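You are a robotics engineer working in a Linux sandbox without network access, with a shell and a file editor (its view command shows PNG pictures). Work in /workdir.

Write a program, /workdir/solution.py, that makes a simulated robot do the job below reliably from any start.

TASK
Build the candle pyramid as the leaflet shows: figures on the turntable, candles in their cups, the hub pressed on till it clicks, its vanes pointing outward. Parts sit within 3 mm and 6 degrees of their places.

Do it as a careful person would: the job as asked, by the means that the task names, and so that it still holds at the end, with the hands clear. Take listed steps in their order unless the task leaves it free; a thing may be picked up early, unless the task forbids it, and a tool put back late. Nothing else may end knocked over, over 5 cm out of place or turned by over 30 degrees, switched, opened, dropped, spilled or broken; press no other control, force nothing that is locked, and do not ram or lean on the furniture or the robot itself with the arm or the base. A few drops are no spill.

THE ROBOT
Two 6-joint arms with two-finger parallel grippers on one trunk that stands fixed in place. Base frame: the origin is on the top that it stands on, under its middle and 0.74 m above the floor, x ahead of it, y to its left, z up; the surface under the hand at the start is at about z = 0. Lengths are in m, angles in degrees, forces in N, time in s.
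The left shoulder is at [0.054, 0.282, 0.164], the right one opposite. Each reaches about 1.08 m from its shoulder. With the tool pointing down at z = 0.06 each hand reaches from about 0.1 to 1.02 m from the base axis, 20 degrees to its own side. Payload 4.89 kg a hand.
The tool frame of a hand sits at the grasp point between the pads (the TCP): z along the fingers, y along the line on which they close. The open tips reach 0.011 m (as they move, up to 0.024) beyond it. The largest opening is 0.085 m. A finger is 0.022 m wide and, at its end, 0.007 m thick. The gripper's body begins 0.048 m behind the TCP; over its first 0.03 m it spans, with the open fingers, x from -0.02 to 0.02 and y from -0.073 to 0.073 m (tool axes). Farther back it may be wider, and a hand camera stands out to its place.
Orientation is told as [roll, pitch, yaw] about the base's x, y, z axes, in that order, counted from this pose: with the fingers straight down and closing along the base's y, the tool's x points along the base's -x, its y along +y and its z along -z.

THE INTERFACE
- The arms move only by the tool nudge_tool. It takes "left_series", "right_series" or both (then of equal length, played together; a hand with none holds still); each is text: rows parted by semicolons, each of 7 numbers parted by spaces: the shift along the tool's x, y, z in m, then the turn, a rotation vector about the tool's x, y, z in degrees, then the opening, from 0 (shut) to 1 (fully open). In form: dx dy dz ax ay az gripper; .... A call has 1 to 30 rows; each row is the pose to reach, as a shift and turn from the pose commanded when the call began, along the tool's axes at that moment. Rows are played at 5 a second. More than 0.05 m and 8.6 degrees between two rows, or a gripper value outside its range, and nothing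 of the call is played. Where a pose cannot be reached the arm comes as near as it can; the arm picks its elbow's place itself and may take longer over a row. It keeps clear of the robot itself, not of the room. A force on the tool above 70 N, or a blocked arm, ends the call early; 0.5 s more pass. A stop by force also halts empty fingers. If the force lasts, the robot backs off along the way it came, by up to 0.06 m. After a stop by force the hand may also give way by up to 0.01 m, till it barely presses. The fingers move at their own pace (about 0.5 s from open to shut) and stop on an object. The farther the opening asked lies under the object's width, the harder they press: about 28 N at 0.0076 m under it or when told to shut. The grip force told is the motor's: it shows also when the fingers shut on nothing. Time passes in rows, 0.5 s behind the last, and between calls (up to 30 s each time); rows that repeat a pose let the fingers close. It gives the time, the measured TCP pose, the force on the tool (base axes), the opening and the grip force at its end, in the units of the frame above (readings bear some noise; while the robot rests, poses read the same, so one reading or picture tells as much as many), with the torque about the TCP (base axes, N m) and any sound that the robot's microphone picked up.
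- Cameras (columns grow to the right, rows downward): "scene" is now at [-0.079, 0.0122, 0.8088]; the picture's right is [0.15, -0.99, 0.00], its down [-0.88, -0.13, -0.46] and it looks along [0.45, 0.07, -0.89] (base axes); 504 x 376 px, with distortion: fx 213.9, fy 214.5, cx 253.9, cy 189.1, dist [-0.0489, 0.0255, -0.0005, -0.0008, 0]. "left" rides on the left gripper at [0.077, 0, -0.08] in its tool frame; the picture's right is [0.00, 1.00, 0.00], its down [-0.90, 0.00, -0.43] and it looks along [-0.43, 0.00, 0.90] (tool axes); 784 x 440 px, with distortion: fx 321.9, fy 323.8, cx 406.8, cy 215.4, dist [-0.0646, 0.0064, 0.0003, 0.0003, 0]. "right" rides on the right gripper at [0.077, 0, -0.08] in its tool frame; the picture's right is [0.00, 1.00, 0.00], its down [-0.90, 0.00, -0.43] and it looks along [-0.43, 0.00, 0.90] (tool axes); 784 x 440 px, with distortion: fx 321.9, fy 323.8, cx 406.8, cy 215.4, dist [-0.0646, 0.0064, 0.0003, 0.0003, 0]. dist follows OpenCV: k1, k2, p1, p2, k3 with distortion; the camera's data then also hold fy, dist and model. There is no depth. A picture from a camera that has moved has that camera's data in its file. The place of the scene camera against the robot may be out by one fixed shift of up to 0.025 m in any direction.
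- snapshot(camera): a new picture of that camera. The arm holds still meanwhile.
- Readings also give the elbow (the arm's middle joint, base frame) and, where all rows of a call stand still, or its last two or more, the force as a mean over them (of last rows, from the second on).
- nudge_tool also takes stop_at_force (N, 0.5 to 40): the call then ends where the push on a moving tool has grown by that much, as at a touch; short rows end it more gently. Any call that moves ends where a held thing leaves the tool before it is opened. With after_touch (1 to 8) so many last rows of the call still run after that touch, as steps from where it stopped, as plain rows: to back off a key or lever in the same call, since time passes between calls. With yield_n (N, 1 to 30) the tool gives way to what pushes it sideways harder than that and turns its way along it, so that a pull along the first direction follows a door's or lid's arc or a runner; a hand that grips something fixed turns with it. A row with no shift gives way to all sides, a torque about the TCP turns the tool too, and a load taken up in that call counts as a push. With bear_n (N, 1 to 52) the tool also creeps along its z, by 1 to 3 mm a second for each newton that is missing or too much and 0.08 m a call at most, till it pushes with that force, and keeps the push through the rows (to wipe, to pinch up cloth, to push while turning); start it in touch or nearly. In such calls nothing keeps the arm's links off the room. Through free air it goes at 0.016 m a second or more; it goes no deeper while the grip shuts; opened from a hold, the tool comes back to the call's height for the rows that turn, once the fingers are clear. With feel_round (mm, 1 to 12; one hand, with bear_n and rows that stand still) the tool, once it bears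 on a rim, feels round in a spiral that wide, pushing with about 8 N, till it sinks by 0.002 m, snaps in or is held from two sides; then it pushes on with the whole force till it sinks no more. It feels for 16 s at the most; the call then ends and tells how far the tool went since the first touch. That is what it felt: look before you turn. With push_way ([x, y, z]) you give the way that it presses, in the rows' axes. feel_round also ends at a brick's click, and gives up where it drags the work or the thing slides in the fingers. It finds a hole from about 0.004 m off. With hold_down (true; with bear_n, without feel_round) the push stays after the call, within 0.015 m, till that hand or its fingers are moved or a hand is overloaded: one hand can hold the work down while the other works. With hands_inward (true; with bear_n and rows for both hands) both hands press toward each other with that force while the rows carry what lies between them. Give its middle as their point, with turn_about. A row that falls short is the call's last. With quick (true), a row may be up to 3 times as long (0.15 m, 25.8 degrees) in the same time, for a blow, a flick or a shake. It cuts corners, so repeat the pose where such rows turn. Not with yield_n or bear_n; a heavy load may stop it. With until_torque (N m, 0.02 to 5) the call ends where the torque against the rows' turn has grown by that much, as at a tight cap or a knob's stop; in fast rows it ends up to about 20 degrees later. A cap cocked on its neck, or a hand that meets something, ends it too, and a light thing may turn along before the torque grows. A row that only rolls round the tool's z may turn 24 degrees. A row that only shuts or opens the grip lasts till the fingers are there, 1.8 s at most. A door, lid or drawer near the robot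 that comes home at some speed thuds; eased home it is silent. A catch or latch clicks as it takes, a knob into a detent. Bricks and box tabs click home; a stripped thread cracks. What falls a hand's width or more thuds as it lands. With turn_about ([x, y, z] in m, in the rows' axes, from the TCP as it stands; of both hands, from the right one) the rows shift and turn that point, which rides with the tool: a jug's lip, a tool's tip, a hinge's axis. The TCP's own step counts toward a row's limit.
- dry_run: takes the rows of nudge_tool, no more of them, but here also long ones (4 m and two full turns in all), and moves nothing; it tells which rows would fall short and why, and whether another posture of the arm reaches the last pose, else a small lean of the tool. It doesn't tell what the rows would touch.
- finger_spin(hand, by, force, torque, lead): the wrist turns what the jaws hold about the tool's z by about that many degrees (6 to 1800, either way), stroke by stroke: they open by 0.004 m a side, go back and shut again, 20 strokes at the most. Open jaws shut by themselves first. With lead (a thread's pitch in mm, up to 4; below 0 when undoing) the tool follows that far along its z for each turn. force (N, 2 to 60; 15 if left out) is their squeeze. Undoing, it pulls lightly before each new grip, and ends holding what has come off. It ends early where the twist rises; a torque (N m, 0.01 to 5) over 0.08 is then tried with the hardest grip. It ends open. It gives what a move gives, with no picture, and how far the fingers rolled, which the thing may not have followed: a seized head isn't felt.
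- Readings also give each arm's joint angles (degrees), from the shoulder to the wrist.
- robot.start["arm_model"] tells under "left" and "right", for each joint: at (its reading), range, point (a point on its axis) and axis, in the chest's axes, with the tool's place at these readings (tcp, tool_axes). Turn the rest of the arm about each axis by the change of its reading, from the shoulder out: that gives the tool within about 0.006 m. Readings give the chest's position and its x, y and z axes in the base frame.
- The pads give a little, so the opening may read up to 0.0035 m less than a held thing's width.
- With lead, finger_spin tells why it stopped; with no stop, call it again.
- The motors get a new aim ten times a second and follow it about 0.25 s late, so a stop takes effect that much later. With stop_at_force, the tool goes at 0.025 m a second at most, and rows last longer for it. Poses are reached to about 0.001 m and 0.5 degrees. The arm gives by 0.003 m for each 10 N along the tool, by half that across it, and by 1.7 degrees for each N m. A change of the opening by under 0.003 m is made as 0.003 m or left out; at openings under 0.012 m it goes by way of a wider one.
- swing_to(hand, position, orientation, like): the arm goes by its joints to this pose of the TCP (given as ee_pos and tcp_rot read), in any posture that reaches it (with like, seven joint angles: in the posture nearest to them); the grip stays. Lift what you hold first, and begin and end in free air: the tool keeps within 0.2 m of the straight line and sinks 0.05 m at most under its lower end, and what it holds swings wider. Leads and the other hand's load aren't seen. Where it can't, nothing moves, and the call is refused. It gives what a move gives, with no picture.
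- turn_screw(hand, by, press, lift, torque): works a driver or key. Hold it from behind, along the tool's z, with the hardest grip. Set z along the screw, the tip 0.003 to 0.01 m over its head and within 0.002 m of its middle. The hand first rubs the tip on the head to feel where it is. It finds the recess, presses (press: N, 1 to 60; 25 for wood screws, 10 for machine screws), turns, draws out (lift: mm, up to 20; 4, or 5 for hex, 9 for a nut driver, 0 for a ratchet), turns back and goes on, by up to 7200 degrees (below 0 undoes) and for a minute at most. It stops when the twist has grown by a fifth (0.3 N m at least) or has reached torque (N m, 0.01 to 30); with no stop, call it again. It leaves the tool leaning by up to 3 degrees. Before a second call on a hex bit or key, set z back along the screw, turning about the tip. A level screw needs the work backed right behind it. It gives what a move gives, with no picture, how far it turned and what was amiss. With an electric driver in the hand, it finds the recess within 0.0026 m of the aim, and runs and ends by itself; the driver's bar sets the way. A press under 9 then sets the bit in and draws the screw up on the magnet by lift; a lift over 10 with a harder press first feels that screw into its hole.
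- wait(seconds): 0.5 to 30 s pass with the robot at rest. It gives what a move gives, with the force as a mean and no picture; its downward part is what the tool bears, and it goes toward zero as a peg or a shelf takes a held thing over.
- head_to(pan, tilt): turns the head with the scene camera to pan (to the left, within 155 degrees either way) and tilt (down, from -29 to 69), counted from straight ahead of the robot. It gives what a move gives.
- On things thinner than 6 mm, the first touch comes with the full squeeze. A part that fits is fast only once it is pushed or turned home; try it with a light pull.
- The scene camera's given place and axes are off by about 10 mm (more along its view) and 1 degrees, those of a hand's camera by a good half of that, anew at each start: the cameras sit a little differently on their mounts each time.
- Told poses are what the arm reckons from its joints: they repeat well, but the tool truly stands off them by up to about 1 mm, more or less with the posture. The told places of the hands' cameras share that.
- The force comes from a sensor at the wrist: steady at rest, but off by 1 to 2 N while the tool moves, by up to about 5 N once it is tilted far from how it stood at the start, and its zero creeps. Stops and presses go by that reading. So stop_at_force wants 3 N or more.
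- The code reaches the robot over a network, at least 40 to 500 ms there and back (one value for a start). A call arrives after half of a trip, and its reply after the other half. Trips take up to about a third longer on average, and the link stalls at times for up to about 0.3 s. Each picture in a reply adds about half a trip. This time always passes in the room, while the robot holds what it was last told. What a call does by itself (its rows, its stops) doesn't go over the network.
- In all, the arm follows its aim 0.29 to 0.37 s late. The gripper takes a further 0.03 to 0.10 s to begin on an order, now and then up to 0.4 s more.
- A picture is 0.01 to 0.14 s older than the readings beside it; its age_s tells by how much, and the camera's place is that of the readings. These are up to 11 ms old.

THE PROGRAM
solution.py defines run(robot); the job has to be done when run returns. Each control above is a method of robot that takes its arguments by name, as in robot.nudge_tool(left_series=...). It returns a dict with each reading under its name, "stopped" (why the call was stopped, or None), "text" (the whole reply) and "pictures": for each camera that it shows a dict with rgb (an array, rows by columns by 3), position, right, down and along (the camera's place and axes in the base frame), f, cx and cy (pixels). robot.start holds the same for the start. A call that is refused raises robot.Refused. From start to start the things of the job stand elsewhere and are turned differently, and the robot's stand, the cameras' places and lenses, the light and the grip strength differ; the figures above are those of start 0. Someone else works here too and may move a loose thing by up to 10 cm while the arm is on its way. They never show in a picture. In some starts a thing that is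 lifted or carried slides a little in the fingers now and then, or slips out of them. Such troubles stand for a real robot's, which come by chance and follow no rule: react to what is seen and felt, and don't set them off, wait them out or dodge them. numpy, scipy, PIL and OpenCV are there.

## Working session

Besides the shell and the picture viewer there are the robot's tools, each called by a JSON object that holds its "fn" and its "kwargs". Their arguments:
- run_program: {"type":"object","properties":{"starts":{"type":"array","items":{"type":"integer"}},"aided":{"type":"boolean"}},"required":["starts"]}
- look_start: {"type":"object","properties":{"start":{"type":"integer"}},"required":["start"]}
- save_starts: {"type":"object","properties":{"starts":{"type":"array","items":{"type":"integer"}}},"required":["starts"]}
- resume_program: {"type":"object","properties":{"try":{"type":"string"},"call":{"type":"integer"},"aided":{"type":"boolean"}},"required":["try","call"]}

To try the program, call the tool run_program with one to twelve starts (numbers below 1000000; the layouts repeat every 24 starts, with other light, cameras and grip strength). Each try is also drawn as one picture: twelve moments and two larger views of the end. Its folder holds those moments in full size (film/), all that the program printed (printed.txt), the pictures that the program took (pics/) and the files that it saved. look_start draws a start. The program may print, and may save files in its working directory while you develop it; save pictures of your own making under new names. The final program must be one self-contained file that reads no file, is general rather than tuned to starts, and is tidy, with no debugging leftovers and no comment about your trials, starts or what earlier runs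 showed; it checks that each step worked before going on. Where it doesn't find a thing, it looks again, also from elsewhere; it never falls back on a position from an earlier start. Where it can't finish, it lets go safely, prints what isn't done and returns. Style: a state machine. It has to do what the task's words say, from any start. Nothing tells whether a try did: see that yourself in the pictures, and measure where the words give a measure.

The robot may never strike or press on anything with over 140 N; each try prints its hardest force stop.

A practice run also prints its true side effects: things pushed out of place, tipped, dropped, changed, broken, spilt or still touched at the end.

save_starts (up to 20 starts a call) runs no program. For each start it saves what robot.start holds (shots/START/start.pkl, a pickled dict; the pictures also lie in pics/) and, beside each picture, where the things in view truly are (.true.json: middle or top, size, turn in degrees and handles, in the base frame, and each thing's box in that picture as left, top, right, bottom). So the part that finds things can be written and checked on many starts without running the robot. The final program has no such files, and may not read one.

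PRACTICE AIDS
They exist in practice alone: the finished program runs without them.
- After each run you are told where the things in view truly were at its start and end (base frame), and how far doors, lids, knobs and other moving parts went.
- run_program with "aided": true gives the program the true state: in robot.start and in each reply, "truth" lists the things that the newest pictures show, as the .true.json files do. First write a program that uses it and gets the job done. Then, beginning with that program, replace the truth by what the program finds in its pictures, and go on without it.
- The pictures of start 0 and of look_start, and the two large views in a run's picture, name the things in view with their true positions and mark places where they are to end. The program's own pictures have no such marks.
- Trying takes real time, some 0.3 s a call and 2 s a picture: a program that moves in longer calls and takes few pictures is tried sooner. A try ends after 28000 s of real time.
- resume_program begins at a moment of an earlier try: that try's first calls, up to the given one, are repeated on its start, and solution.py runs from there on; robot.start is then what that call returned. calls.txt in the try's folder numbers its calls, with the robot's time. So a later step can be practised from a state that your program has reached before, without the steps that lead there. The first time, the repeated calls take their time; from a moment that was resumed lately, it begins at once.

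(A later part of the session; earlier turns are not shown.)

{"fn": "run_program", "kwargs": {"starts": [113,114,115,116,157,158,159,160,165,166], "aided": true}}

```text
start 113: the program ran to its end; ended at 1343 s after 642 calls; force stops 0; side effects: cp vane1 is still touched; picture: runs/038_start113/film.png
truly, at the start (base frame, m): pyramid base middle [0.379, -0.029, 0.017], turned -89.0 degrees; turntable middle [0.103, 0.188, 0.093], turned -130.0 degrees; turned fir middle [0.323, 0.283, 0.028], turned 163.0 degrees; snowman middle [0.345, 0.34, 0.023], turned 35.0 degrees; turned post middle [0.434, 0.338, 0.093], turned -85.0 degrees; turned post middle [0.439, 0.292, 0.093], turned -85.0 degrees; small candle middle [0.443, 0.247, 0.044], turned -85.0 degrees; small candle middle [0.447, 0.201, 0.044], turned -85.0 degrees; small candle middle [0.451, 0.155, 0.044], turned -85.0 degrees; small candle middle [0.455, 0.109, 0.044], turned -85.0 degrees; crossbar middle [0.435, -0.494, 0.006], turned 88.0 degrees; fan vane middle [0.135, -0.146, 0.018], turned 29.0 degrees; fan vane middle [0.166, -0.2, 0.018], turned 29.0 degrees; fan vane middle [0.196, -0.254, 0.018], turned 29.0 degrees; fan vane middle [0.449, -0.208, 0.018], turned 32.0 degrees; fan vane middle [0.483, -0.261, 0.018], turned 32.0 degrees
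truly, at the end (base frame, m): pyramid base middle [0.379, -0.029, 0.017], turned -88.0 degrees; turntable middle [0.103, 0.188, 0.093], turned -130.0 degrees; turned fir middle [0.323, 0.283, 0.028], turned 163.0 degrees; turned post middle [0.434, 0.338, 0.093], turned -85.0 degrees; turned post middle [0.439, 0.292, 0.093], turned -85.0 degrees; small candle middle [0.443, 0.247, 0.044], turned -85.0 degrees; small candle middle [0.447, 0.201, 0.044], turned -85.0 degrees; small candle middle [0.451, 0.155, 0.044], turned -85.0 degrees; small candle middle [0.455, 0.109, 0.044], turned -85.0 degrees; crossbar middle [0.435, -0.494, 0.006], turned 88.0 degrees; fan vane middle [0.578, -0.397, 0.037], turned -90.0 degrees; fan vane middle [0.463, -0.171, 0.008], turned -51.0 degrees; fan vane middle [0.196, -0.254, 0.018], turned 28.0 degrees; fan vane middle [0.447, -0.207, 0.018], turned 26.0 degrees; fan vane middle [0.483, -0.261, 0.018], turned 32.0 degrees; fan vane middle [0.516, -0.313, 0.018], turned 33.0 degrees
recovered vane 0
The vane has slipped out.
recovered vane 0
The vane has slipped out.
recovered vane 0
The vane has slipped out.
recovered vane 0
The vane has slipped out.
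recovered vane 0
The vane has slipped out.
recovered vane 3
done 0 calls 642 real 1797 cpu 369

start 114: the program ran to its end; ended at 1519 s after 657 calls; force stops 0; side effects: cp vane2 is still touched; picture: runs/038_start114/film.png
truly, at the start (base frame, m): pyramid base middle [0.253, -0.05, 0.017], turned 93.0 degrees; turntable middle [0.264, 0.235, 0.1], turned -21.0 degrees; turned fir middle [0.159, 0.269, 0.028], turned -158.0 degrees; snowman middle [0.195, 0.375, 0.023], turned -57.0 degrees; turned post middle [0.464, 0.338, 0.093], turned -102.0 degrees; turned post middle [0.455, 0.293, 0.093], turned -102.0 degrees; small candle middle [0.446, 0.248, 0.044], turned -102.0 degrees; small candle middle [0.436, 0.203, 0.044], turned -102.0 degrees; small candle middle [0.427, 0.158, 0.044], turned -102.0 degrees; small candle middle [0.418, 0.113, 0.044], turned -102.0 degrees; crossbar middle [0.347, -0.479, 0.006], turned -115.0 degrees; fan vane middle [0.286, -0.201, 0.018], turned 0.0 degrees; fan vane middle [0.286, -0.263, 0.018], turned 0.0 degrees; fan vane middle [0.287, -0.325, 0.018], turned 1.0 degrees; fan vane middle [0.542, -0.186, 0.018], turned 0.0 degrees; fan vane middle [0.543, -0.248, 0.018], turned 0.0 degrees
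truly, at the end (base frame, m): pyramid base middle [0.253, -0.05, 0.017], turned 92.0 degrees; turntable middle [0.264, 0.235, 0.1], turned -21.0 degrees; turned fir middle [0.159, 0.269, 0.028], turned -158.0 degrees; snowman middle [0.195, 0.375, 0.023], turned -57.0 degrees; turned post middle [0.464, 0.338, 0.093], turned -102.0 degrees; turned post middle [0.455, 0.293, 0.093], turned -102.0 degrees; small candle middle [0.446, 0.248, 0.044], turned -102.0 degrees; small candle middle [0.436, 0.203, 0.044], turned -102.0 degrees; small candle middle [0.427, 0.157, 0.044], turned -102.0 degrees; small candle middle [0.418, 0.113, 0.044], turned -102.0 degrees; fan vane middle [0.288, -0.198, 0.017], turned -4.0 degrees; fan vane middle [0.331, 0.091, 0.04], turned 57.0 degrees; fan vane middle [0.542, -0.186, 0.018], turned 0.0 degrees; fan vane middle [0.543, -0.248, 0.018], turned 0.0 degrees; fan vane middle [0.544, -0.31, 0.018], turned 1.0 degrees; fan hub middle [0.045, -0.128, 0.012], turned -158.0 degrees
recovered vane 0
The vane has slipped out.
recovered vane 1
The vane has slipped out.
recovered vane 1
The vane has slipped out.
recovered vane 0
The vane has slipped out.
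recovered vane 1
The vane has slipped out.
recovered vane 1
The vane has slipped out.
recovered vane 0
The vane has slipped out.
recovered vane 0
The vane has slipped out.
SWEEP: the vane had to be pushed into the open
recovered vane 1
done 0 calls 657 real 1884 cpu 360

start 115: the program ran to its end; ended at 1376 s after 625 calls; force stops 0; side effects: cp vane1 is still touched; picture: runs/038_start115/film.png
truly, at the start (base frame, m): pyramid base middle [0.226, -0.012, 0.017], turned 2.0 degrees; turntable middle [0.197, 0.288, 0.1], turned 167.0 degrees; turned fir middle [0.176, 0.4, 0.028], turned 179.0 degrees; snowman middle [0.415, 0.419, 0.023], turned 55.0 degrees; turned post middle [0.439, 0.319, 0.093], turned -102.0 degrees; turned post middle [0.429, 0.274, 0.093], turned -102.0 degrees; small candle middle [0.42, 0.229, 0.044], turned -102.0 degrees; small candle middle [0.411, 0.184, 0.044], turned -102.0 degrees; small candle middle [0.401, 0.139, 0.044], turned -102.0 degrees; small candle middle [0.392, 0.094, 0.044], turned -102.0 degrees; crossbar middle [0.487, -0.372, 0.006], turned 174.0 degrees; fan vane middle [0.301, -0.202, 0.018], turned -4.0 degrees; fan vane middle [0.297, -0.264, 0.018], turned -4.0 degrees; fan vane middle [0.293, -0.326, 0.018], turned -4.0 degrees; fan vane middle [0.481, -0.143, 0.018], turned -9.0 degrees; fan vane middle [0.472, -0.205, 0.018], turned -9.0 degrees
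truly, at the end (base frame, m): pyramid base middle [0.221, -0.01, 0.017], turned 0.0 degrees; turntable middle [0.197, 0.288, 0.1], turned 167.0 degrees; turned fir middle [0.176, 0.4, 0.028], turned 179.0 degrees; snowman middle [0.415, 0.419, 0.023], turned 55.0 degrees; turned post middle [0.439, 0.319, 0.093], turned -102.0 degrees; turned post middle [0.429, 0.274, 0.093], turned -102.0 degrees; small candle middle [0.42, 0.229, 0.044], turned -102.0 degrees; small candle middle [0.411, 0.184, 0.044], turned -102.0 degrees; small candle middle [0.401, 0.139, 0.044], turned -102.0 degrees; small candle middle [0.392, 0.094, 0.044], turned -102.0 degrees; crossbar middle [0.487, -0.372, 0.006], turned 174.0 degrees; fan vane middle [0.336, 0.136, 0.037], turned 63.0 degrees; fan vane middle [0.297, -0.264, 0.018], turned -4.0 degrees; fan vane middle [0.294, -0.321, 0.017], turned -5.0 degrees; fan vane middle [0.481, -0.143, 0.018], turned -9.0 degrees; fan vane middle [0.472, -0.205, 0.018], turned -9.0 degrees
recovered vane 0
The vane has slipped out.
GRIP: the fingers shut to 15.3 mm
recovered vane 2
The vane has slipped out.
recovered vane 0
The vane has slipped out.
SWEEP: the vane had to be pushed into the open
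SWEEP: the vane had to be pushed into the open
SWEEP: the vane had to be pushed into the open
SWEEP: the vane had to be pushed into the open
recovered vane 4
The vane has slipped out.
recovered vane 0
The vane has slipped out.
recovered vane 0
The vane has slipped out.
recovered vane 0
done 0 calls 625 real 1638 cpu 290

start 116: the program ran to its end; ended at 1560 s after 666 calls; force stops 0; side effects: cp vane2 is still touched; picture: runs/038_start116/film.png
truly, at the start (base frame, m): pyramid base middle [0.204, -0.082, 0.017], turned -91.0 degrees; turntable middle [0.085, 0.175, 0.1], turned -18.0 degrees; snowman middle [0.179, 0.108, 0.023], turned 88.0 degrees; turned post middle [0.463, 0.267, 0.093], turned -101.0 degrees; turned post middle [0.454, 0.222, 0.093], turned -101.0 degrees; small candle middle [0.446, 0.177, 0.044], turned -101.0 degrees; small candle middle [0.437, 0.132, 0.044], turned -101.0 degrees; small candle middle [0.428, 0.086, 0.044], turned -101.0 degrees; small candle middle [0.42, 0.041, 0.044], turned -101.0 degrees; crossbar middle [0.315, -0.546, 0.006], turned -3.0 degrees; fan vane middle [0.252, -0.235, 0.018], turned -12.0 degrees; fan vane middle [0.239, -0.296, 0.018], turned -12.0 degrees; fan vane middle [0.227, -0.357, 0.018], turned -12.0 degrees; fan vane middle [0.438, -0.235, 0.018], turned 12.0 degrees; fan vane middle [0.451, -0.296, 0.018], turned 12.0 degrees; fan vane middle [0.464, -0.357, 0.018], turned 12.0 degrees
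truly, at the end (base frame, m): pyramid base middle [0.204, -0.082, 0.017], turned -91.0 degrees; turntable middle [0.085, 0.175, 0.1], turned -18.0 degrees; snowman middle [0.179, 0.108, 0.023], turned 88.0 degrees; turned post middle [0.463, 0.267, 0.093], turned -101.0 degrees; turned post middle [0.454, 0.222, 0.093], turned -101.0 degrees; small candle middle [0.446, 0.177, 0.044], turned -101.0 degrees; small candle middle [0.437, 0.132, 0.044], turned -101.0 degrees; small candle middle [0.428, 0.086, 0.044], turned -101.0 degrees; small candle middle [0.42, 0.041, 0.044], turned -101.0 degrees; crossbar middle [0.315, -0.546, 0.006], turned -3.0 degrees; fan vane middle [0.251, -0.243, 0.017], turned -33.0 degrees; fan vane middle [0.342, -0.055, 0.037], turned -65.0 degrees; fan vane middle [0.227, -0.357, 0.018], turned -12.0 degrees; fan vane middle [0.437, -0.242, 0.022], turned -23.0 degrees; fan vane middle [0.451, -0.296, 0.018], turned 12.0 degrees; fan vane middle [0.464, -0.357, 0.018], turned 12.0 degrees
recovered vane 0
The vane has slipped out.
recovered vane 0
The vane has slipped out.
recovered vane 1
The vane has slipped out.
recovered vane 0
The vane has slipped out.
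recovered vane 1
The vane has slipped out.
recovered vane 1
The vane has slipped out.
SWEEP: the vane had to be pushed into the open
recovered vane 1
The vane has slipped out.
recovered vane 0
The vane has slipped out.
recovered vane 1
done 0 calls 666 real 1795 cpu 324

start 157: the program ran to its end; ended at 2262 s after 716 calls; force stops 0; side effects: none; picture: runs/038_start157/film.png
truly, at the start (base frame, m): pyramid base middle [0.335, 0.022, 0.017], turned -85.0 degrees; turned fir middle [0.461, 0.169, 0.028], turned -164.0 degrees; turned post middle [0.38, 0.412, 0.093], turned -97.0 degrees; turned post middle [0.374, 0.367, 0.093], turned -97.0 degrees; small candle middle [0.369, 0.321, 0.044], turned -97.0 degrees; small candle middle [0.363, 0.275, 0.044], turned -97.0 degrees; small candle middle [0.358, 0.23, 0.044], turned -97.0 degrees; small candle middle [0.353, 0.184, 0.044], turned -97.0 degrees; crossbar middle [0.456, -0.317, 0.006], turned -1.0 degrees; fan vane middle [0.29, -0.123, 0.018], turned 0.0 degrees; fan vane middle [0.29, -0.185, 0.018], turned 0.0 degrees; fan vane middle [0.29, -0.247, 0.018], turned 0.0 degrees; fan vane middle [0.475, -0.121, 0.018], turned 1.0 degrees; fan vane middle [0.477, -0.183, 0.018], turned 1.0 degrees; fan vane middle [0.479, -0.244, 0.018], turned 2.0 degrees; leaflet middle [0.612, 0.153, 0.133], turned -90.0 degrees
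truly, at the end (base frame, m): pyramid base middle [0.335, 0.022, 0.017], turned -85.0 degrees; turntable middle [0.335, 0.022, 0.116], turned 95.0 degrees; turned fir middle [0.368, 0.025, 0.071], turned 4.0 degrees; snowman middle [0.302, 0.019, 0.066], turned -85.0 degrees; turned post middle [0.328, 0.094, 0.101], turned 163.0 degrees; turned post middle [0.342, -0.05, 0.101], turned -146.0 degrees; small candle middle [0.385, 0.082, 0.052], turned 167.0 degrees; small candle middle [0.285, -0.038, 0.052], turned -13.0 degrees; small candle middle [0.395, -0.028, 0.052], turned 71.0 degrees; small candle middle [0.275, 0.071, 0.052], turned -10.0 degrees; crossbar middle [0.335, 0.022, 0.176], turned 95.0 degrees; fan vane middle [0.341, -0.044, 0.229], turned -85.0 degrees; fan vane middle [0.275, 0.051, 0.228], turned 155.0 degrees; fan vane middle [0.28, -0.015, 0.229], turned -145.0 degrees; fan vane middle [0.39, 0.061, 0.228], turned 35.0 degrees; fan vane middle [0.395, -0.006, 0.229], turned -25.0 degrees
SWEEP: the turntable had to be pushed into the open
The pyramid is built.
done 17 calls 716 real 3726 cpu 1446

start 158: the program ran to its end; ended at 1386 s after 643 calls; force stops 0; side effects: none; picture: runs/038_start158/film.png
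truly, at the start (base frame, m): pyramid base middle [0.262, 0.016, 0.017], turned 90.0 degrees; turntable middle [0.167, 0.24, 0.093], turned 48.0 degrees; turned fir middle [0.44, 0.277, 0.028], turned -141.0 degrees; snowman middle [0.464, 0.505, 0.023], turned -137.0 degrees; turned post middle [0.35, 0.423, 0.093], turned -85.0 degrees; turned post middle [0.354, 0.377, 0.093], turned -85.0 degrees; small candle middle [0.357, 0.332, 0.044], turned -85.0 degrees; small candle middle [0.361, 0.286, 0.044], turned -85.0 degrees; small candle middle [0.365, 0.24, 0.044], turned -85.0 degrees; small candle middle [0.368, 0.194, 0.044], turned -85.0 degrees; crossbar middle [0.596, -0.329, 0.006], turned 92.0 degrees; fan vane middle [0.285, -0.14, 0.018], turned -6.0 degrees; fan vane middle [0.279, -0.202, 0.018], turned -6.0 degrees; fan vane middle [0.272, -0.263, 0.018], turned -6.0 degrees; fan vane middle [0.488, -0.051, 0.018], turned -15.0 degrees; fan vane middle [0.472, -0.111, 0.018], turned -15.0 degrees
truly, at the end (base frame, m): pyramid base middle [0.261, 0.016, 0.017], turned 90.0 degrees; turntable middle [0.261, 0.016, 0.116], turned 90.0 degrees; turned fir middle [0.294, 0.016, 0.071], turned 159.0 degrees; snowman middle [0.228, 0.016, 0.066], turned -90.0 degrees; turned post middle [0.261, -0.056, 0.101], turned -151.0 degrees; turned post middle [0.261, 0.088, 0.101], turned 69.0 degrees; small candle middle [0.206, 0.072, 0.052], turned -9.0 degrees; small candle middle [0.317, 0.071, 0.052], turned 167.0 degrees; small candle middle [0.316, -0.039, 0.052], turned 81.0 degrees; small candle middle [0.206, -0.039, 0.052], turned 16.0 degrees; crossbar middle [0.261, 0.016, 0.176], turned 90.0 degrees; fan vane middle [0.318, -0.017, 0.229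], turned -30.0 degrees; fan vane middle [0.319, 0.049, 0.229], turned 30.0 degrees; fan vane middle [0.261, -0.05, 0.229], turned -90.0 degrees; fan vane middle [0.203, -0.017, 0.229], turned -150.0 degrees; fan vane middle [0.261, 0.083, 0.228], turned 90.0 degrees
The pyramid is built.
done 17 calls 643 real 1793 cpu 209

start 159: the program ran to its end; ended at 1570 s after 652 calls; force stops 0; side effects: none; picture: runs/038_start159/film.png
truly, at the start (base frame, m): pyramid base middle [0.291, -0.067, 0.017], turned 97.0 degrees; turntable middle [0.274, 0.176, 0.108], turned -105.0 degrees; turned fir middle [0.447, 0.131, 0.028], turned 21.0 degrees; snowman middle [0.127, 0.05, 0.023], turned 35.0 degrees; turned post middle [0.385, 0.315, 0.093], turned -90.0 degrees; turned post middle [0.385, 0.269, 0.093], turned -90.0 degrees; small candle middle [0.385, 0.223, 0.044], turned -90.0 degrees; small candle middle [0.385, 0.177, 0.044], turned -90.0 degrees; small candle middle [0.385, 0.131, 0.044], turned -90.0 degrees; small candle middle [0.385, 0.085, 0.044], turned -90.0 degrees; crossbar middle [0.203, -0.538, 0.006], turned 177.0 degrees; fan vane middle [0.289, -0.238, 0.018], turned -17.0 degrees; fan vane middle [0.271, -0.298, 0.018], turned -17.0 degrees; fan vane middle [0.253, -0.357, 0.018], turned -17.0 degrees; fan vane middle [0.525, -0.166, 0.018], turned 12.0 degrees; fan vane middle [0.538, -0.227, 0.018], turned 12.0 degrees
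truly, at the end (base frame, m): pyramid base middle [0.291, -0.067, 0.017], turned 97.0 degrees; turntable middle [0.292, -0.067, 0.116], turned -83.0 degrees; turned fir middle [0.324, -0.063, 0.071], turned -148.0 degrees; snowman middle [0.259, -0.071, 0.066], turned -85.0 degrees; turned post middle [0.301, -0.139, 0.101], turned -133.0 degrees; turned post middle [0.282, 0.004, 0.101], turned 8.0 degrees; small candle middle [0.339, -0.006, 0.052], turned -123.0 degrees; small candle middle [0.353, -0.115, 0.052], turned 61.0 degrees; small candle middle [0.23, -0.02, 0.052], turned -2.0 degrees; small candle middle [0.244, -0.129, 0.052], turned -27.0 degrees; crossbar middle [0.291, -0.068, 0.176], turned 97.0 degrees; fan vane middle [0.345, -0.028, 0.229], turned 37.0 degrees; fan vane middle [0.238, -0.107, 0.229], turned -143.0 degrees; fan vane middle [0.284, -0.001, 0.229], turned 97.0 degrees; fan vane middle [0.231, -0.041, 0.229], turned 157.0 degrees; fan vane middle [0.353, -0.094, 0.228], turned -23.0 degrees
The pyramid is built.
done 17 calls 652 real 2045 cpu 267

start 160: the program ran to its end; ended at 1459 s after 662 calls; force stops 0; side effects: none; picture: runs/038_start160/film.png
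truly, at the start (base frame, m): pyramid base middle [0.39, 0.048, 0.017], turned -86.0 degrees; turntable middle [0.229, 0.369, 0.093], turned -23.0 degrees; turned fir middle [0.308, 0.445, 0.028], turned -106.0 degrees; snowman middle [0.13, 0.149, 0.023], turned 116.0 degrees; turned post middle [0.396, 0.429, 0.093], turned -83.0 degrees; turned post middle [0.402, 0.383, 0.093], turned -83.0 degrees; small candle middle [0.408, 0.338, 0.044], turned -83.0 degrees; small candle middle [0.414, 0.292, 0.044], turned -83.0 degrees; small candle middle [0.42, 0.246, 0.044], turned -83.0 degrees; small candle middle [0.426, 0.201, 0.044], turned -83.0 degrees; crossbar middle [0.476, -0.401, 0.006], turned 52.0 degrees; fan vane middle [0.216, -0.091, 0.018], turned -1.0 degrees; fan vane middle [0.215, -0.153, 0.018], turned -1.0 degrees; fan vane middle [0.215, -0.215, 0.018], turned -1.0 degrees; fan vane middle [0.411, -0.107, 0.018], turned 18.0 degrees; fan vane middle [0.43, -0.166, 0.018], turned 18.0 degrees
truly, at the end (base frame, m): pyramid base middle [0.39, 0.048, 0.017], turned -86.0 degrees; turntable middle [0.39, 0.048, 0.116], turned 94.0 degrees; turned fir middle [0.422, 0.05, 0.071], turned 168.0 degrees; snowman middle [0.357, 0.046, 0.065], turned -87.0 degrees; turned post middle [0.395, -0.024, 0.101], turned -143.0 degrees; turned post middle [0.385, 0.12, 0.101], turned -170.0 degrees; small candle middle [0.339, -0.01, 0.052], turned -26.0 degrees; small candle middle [0.448, -0.004, 0.052], turned 88.0 degrees; small candle middle [0.441, 0.106, 0.052], turned 15.0 degrees; small candle middle [0.331, 0.099, 0.052], turned -8.0 degrees; crossbar middle [0.39, 0.048, 0.176], turned 94.0 degrees; fan vane middle [0.385, 0.115, 0.228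], turned 94.0 degrees; fan vane middle [0.449, 0.019, 0.229], turned -26.0 degrees; fan vane middle [0.33, 0.078, 0.228], turned 154.0 degrees; fan vane middle [0.334, 0.011, 0.229], turned -146.0 degrees; fan vane middle [0.394, -0.018, 0.229], turned -86.0 degrees
The pyramid is built.
done 17 calls 662 real 1937 cpu 257

start 165: the program ran to its end; ended at 1398 s after 646 calls; force stops 0; side effects: none; picture: runs/038_start165/film.png
truly, at the start (base frame, m): pyramid base middle [0.266, -0.006, 0.017], turned -104.0 degrees; turntable middle [0.045, 0.162, 0.1], turned -162.0 degrees; turned fir middle [0.244, 0.315, 0.028], turned -180.0 degrees; snowman middle [0.115, 0.047, 0.023], turned -3.0 degrees; turned post middle [0.362, 0.402, 0.093], turned -81.0 degrees; turned post middle [0.369, 0.356, 0.093], turned -81.0 degrees; small candle middle [0.376, 0.311, 0.044], turned -81.0 degrees; small candle middle [0.383, 0.265, 0.044], turned -81.0 degrees; small candle middle [0.39, 0.22, 0.044], turned -81.0 degrees; small candle middle [0.397, 0.174, 0.044], turned -81.0 degrees; crossbar middle [0.481, -0.426, 0.006], turned 19.0 degrees; fan vane middle [0.204, -0.174, 0.018], turned -1.0 degrees; fan vane middle [0.203, -0.236, 0.018], turned -1.0 degrees; fan vane middle [0.202, -0.298, 0.018], turned -1.0 degrees; fan vane middle [0.456, -0.175, 0.018], turned -10.0 degrees; fan vane middle [0.446, -0.236, 0.018], turned -10.0 degrees
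truly, at the end (base frame, m): pyramid base middle [0.266, -0.006, 0.017], turned -104.0 degrees; turntable middle [0.266, -0.006, 0.116], turned -103.0 degrees; turned fir middle [0.234, 0.001, 0.071], turned 63.0 degrees; snowman middle [0.299, -0.014, 0.066], turned 77.0 degrees; turned post middle [0.25, -0.077, 0.101], turned -85.0 degrees; turned post middle [0.283, 0.063, 0.101], turned 67.0 degrees; small candle middle [0.226, 0.06, 0.052], turned -18.0 degrees; small candle middle [0.307, -0.073, 0.052], turned 72.0 degrees; small candle middle [0.2, -0.047, 0.052], turned -104.0 degrees; small candle middle [0.333, 0.034, 0.052], turned 29.0 degrees; crossbar middle [0.267, -0.007, 0.176], turned 76.0 degrees; fan vane middle [0.33, 0.014, 0.229], turned 18.0 degrees; fan vane middle [0.252, -0.072, 0.228], turned -102.0 degrees; fan vane middle [0.203, -0.027, 0.228], turned -162.0 degrees; fan vane middle [0.316, -0.051, 0.229], turned -42.0 degrees; fan vane middle [0.217, 0.038, 0.229], turned 138.0 degrees
The pyramid is built.
done 17 calls 646 real 1814 cpu 231

start 166: the program ran to its end; ended at 1450 s after 652 calls; force stops 0; side effects: none; picture: runs/038_start166/film.png
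truly, at the start (base frame, m): pyramid base middle [0.379, 0.008, 0.017], turned 179.0 degrees; turntable middle [0.141, 0.054, 0.108], turned -70.0 degrees; turned fir middle [0.258, 0.288, 0.028], turned -68.0 degrees; turned post middle [0.359, 0.372, 0.093], turned -80.0 degrees; turned post middle [0.366, 0.327, 0.093], turned -80.0 degrees; small candle middle [0.374, 0.282, 0.044], turned -80.0 degrees; small candle middle [0.382, 0.236, 0.044], turned -80.0 degrees; small candle middle [0.389, 0.191, 0.044], turned -80.0 degrees; small candle middle [0.397, 0.146, 0.044], turned -80.0 degrees; crossbar middle [0.538, -0.417, 0.006], turned 101.0 degrees; fan vane middle [0.228, -0.132, 0.018], turned 5.0 degrees; fan vane middle [0.233, -0.194, 0.018], turned 5.0 degrees; fan vane middle [0.239, -0.256, 0.018], turned 5.0 degrees; fan vane middle [0.441, -0.205, 0.018], turned -18.0 degrees; fan vane middle [0.422, -0.264, 0.018], turned -18.0 degrees; fan vane middle [0.403, -0.322, 0.018], turned -18.0 degrees
truly, at the end (base frame, m): pyramid base middle [0.38, 0.008, 0.017], turned 179.0 degrees; turntable middle [0.38, 0.008, 0.116], turned 178.0 degrees; turned fir middle [0.381, 0.041, 0.071], turned 88.0 degrees; snowman middle [0.379, -0.025, 0.066], turned -2.0 degrees; turned post middle [0.308, 0.009, 0.101], turned -90.0 degrees; turned post middle [0.452, 0.007, 0.101], turned -148.0 degrees; small candle middle [0.326, 0.064, 0.052], turned -152.0 degrees; small candle middle [0.436, 0.063, 0.052], turned -122.0 degrees; small candle middle [0.434, -0.048, 0.052], turned 76.0 degrees; small candle middle [0.324, -0.046, 0.052], turned -18.0 degrees; crossbar middle [0.38, 0.008, 0.176], turned -1.0 degrees; fan vane middle [0.313, 0.01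, 0.229], turned 178.0 degrees; fan vane middle [0.415, 0.065, 0.229], turned 58.0 degrees; fan vane middle [0.349, 0.067, 0.229], turned 118.0 degrees; fan vane middle [0.345, -0.049, 0.229], turned -122.0 degrees; fan vane middle [0.412, -0.051, 0.229], turned -62.0 degrees
The pyramid is built.
done 17 calls 652 real 1918 cpu 241
```

```bash
cd /workdir; mv scen.txt scen.off; cat lg.sh; grep -v '^    #' runs/038_start157/log.txt | head -50
```

```text
#!/bin/bash
# lg.sh run from to  : compact log between call numbers
awk -v a=$2 -v b=$3 'match($0,/#[0-9]+/){n=substr($0,RSTART+1,RLENGTH-1)+0} n>=a&&n<=b' runs/$1*/log.txt | grep -v "${4:-look [lr]\|agree base}" | sed "s/{'stop_at_force': \([0-9]*\)}/f\1/; s/stopped in row \([0-9]*\) ([a-z]* hand): the force on the tool changed[^{]*/FSTOP \1 /; s/([0-9.]*s)//; s/^ *//" | cut -c1-200
SURVEY #0  real 0 cpu 0
CHOOSE #45  real 1229 cpu 575
STUDY #45 turntable real 1229 cpu 575
APPROACH #45 turntable real 1229 cpu 575
SWEEP #67 turntable real 2272 cpu 1163
PRINT SWEEP: the turntable had to be pushed into the open
RECOVER #76 turntable real 2330 cpu 1172
INSPECT #78 turntable real 2335 cpu 1172
CHOOSE #96 turntable real 2365 cpu 1174
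SEEK #96 turntable real 2365 cpu 1174
EXAMINED turntable [41.4 171.6 1.3] yaw 84.8 tilt 23.9 -> [('[41.6 171.6 -0.2] yaw 84.4 tilt 23.8', array([-24.,   3.,  84.]))]
STUDY #111 turntable real 2452 cpu 1226
APPROACH #111 turntable real 2452 cpu 1226
GRIP #120 turntable real 2546 cpu 1281
GRASP left cost 2.4 w 0.014 pick [12.0 177.3 98.0] yaw -17.4 tilt 143.6 stopover False
      agree turntable 0.90 [41.0 170.9 -0.0] yaw 84.6 tilt 23.5
      agree turntable 0.83 [41.3 170.6 0.4] yaw 84.6 tilt 23.5
CARRY #126 turntable real 2556 cpu 1281
LINE_UP #132 turntable real 2575 cpu 1283
      agree turntable 0.80 [332.0 23.9 59.6] yaw -85.1 tilt 0.3
      agree turntable 0.80 [332.0 23.9 59.6] yaw -85.1 tilt 0.3
      off seat [-1.45  1.08 43.62] [ 0.   0.3 -0.5] change [-0.1  0.1 -1.5] [0.5 0.  0.2]
      agree turntable 0.85 [333.7 23.2 36.6] yaw -84.8 tilt 0.3
      agree turntable 0.85 [333.7 23.2 36.6] yaw -84.8 tilt 0.3
      off seat [ 0.66  0.34 20.65] [-0.3 -0.1 -0.2] change [ 0.2 -0.1 -0.1] [ 0.2  0.  -0. ]
ENTER #137 turntable real 2584 cpu 1285
INSERT #138 turntable real 2588 cpu 1285
      agree turntable 0.87 [333.0 22.6 15.8] yaw -84.7 tilt 0.4
      off seat [-0.04 -0.25 -0.23] [-0.3 -0.1 -0.1] change [ 0.   0.1 -0.3] [-0.1  0.   0. ]
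RELEASE #141 turntable real 2595 cpu 1285
CHECK #143 turntable real 2599 cpu 1285
      agree turntable 0.93 [333.1 22.6 15.7] yaw -84.7 tilt 0.0
      off seat [-0.02 -0.2  -0.3 ] [ 0.  -0.  -0.1] change [ 0.1  0.1 -0.1] [ 0.4  0.1 -0. ]
CHOOSE #145 turntable real 2601 cpu 1286
STUDY #145 snowman real 2601 cpu 1286
APPROACH #156 snowman real 2621 cpu 1287
GRIP #161 snowman real 2638 cpu 1292
GRASP left cost 2.1 w 0.025 pick [176.4 332.8 28.1] yaw -10.2 tilt 142.6 stopover False
      agree snowman 0.71 [163.4 334.1 -0.7] yaw 34.5 tilt 0.5
      agree snowman 0.56 [163.7 334.1 0.3] yaw 34.5 tilt 0.3
CARRY #167 snowman real 2650 cpu 1292
LINE_UP #172 snowman real 2673 cpu 1294
      agree snowman 0.70 [299.3 19.8 79.4] yaw -174.7 tilt 1.1
      agree snowman 0.70 [299.3 19.8 79.4] yaw -174.7 tilt 1.1
      off seat [-1.25  0.75 36.22] [-0.4  1.  -0.1] change [ 1.  -0.7  0.1] [ 0.4  0.5 -0.3]
      agree snowman 0.64 [300.8 19.1 57.2] yaw -174.8 tilt 0.7
      agree snowman 0.64 [300.8 19.1 57.2] yaw -174.8 tilt 0.7
      off seat [ 0.24  0.19 13.9 ] [ 0.4 -0.5 -0.1] change [-0.3  0.1  0.2] [-0.3 -0.1  0.2]
ENTER #177 snowman real 2683 cpu 1296
INSERT #178 snowman real 2685 cpu 1296
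```

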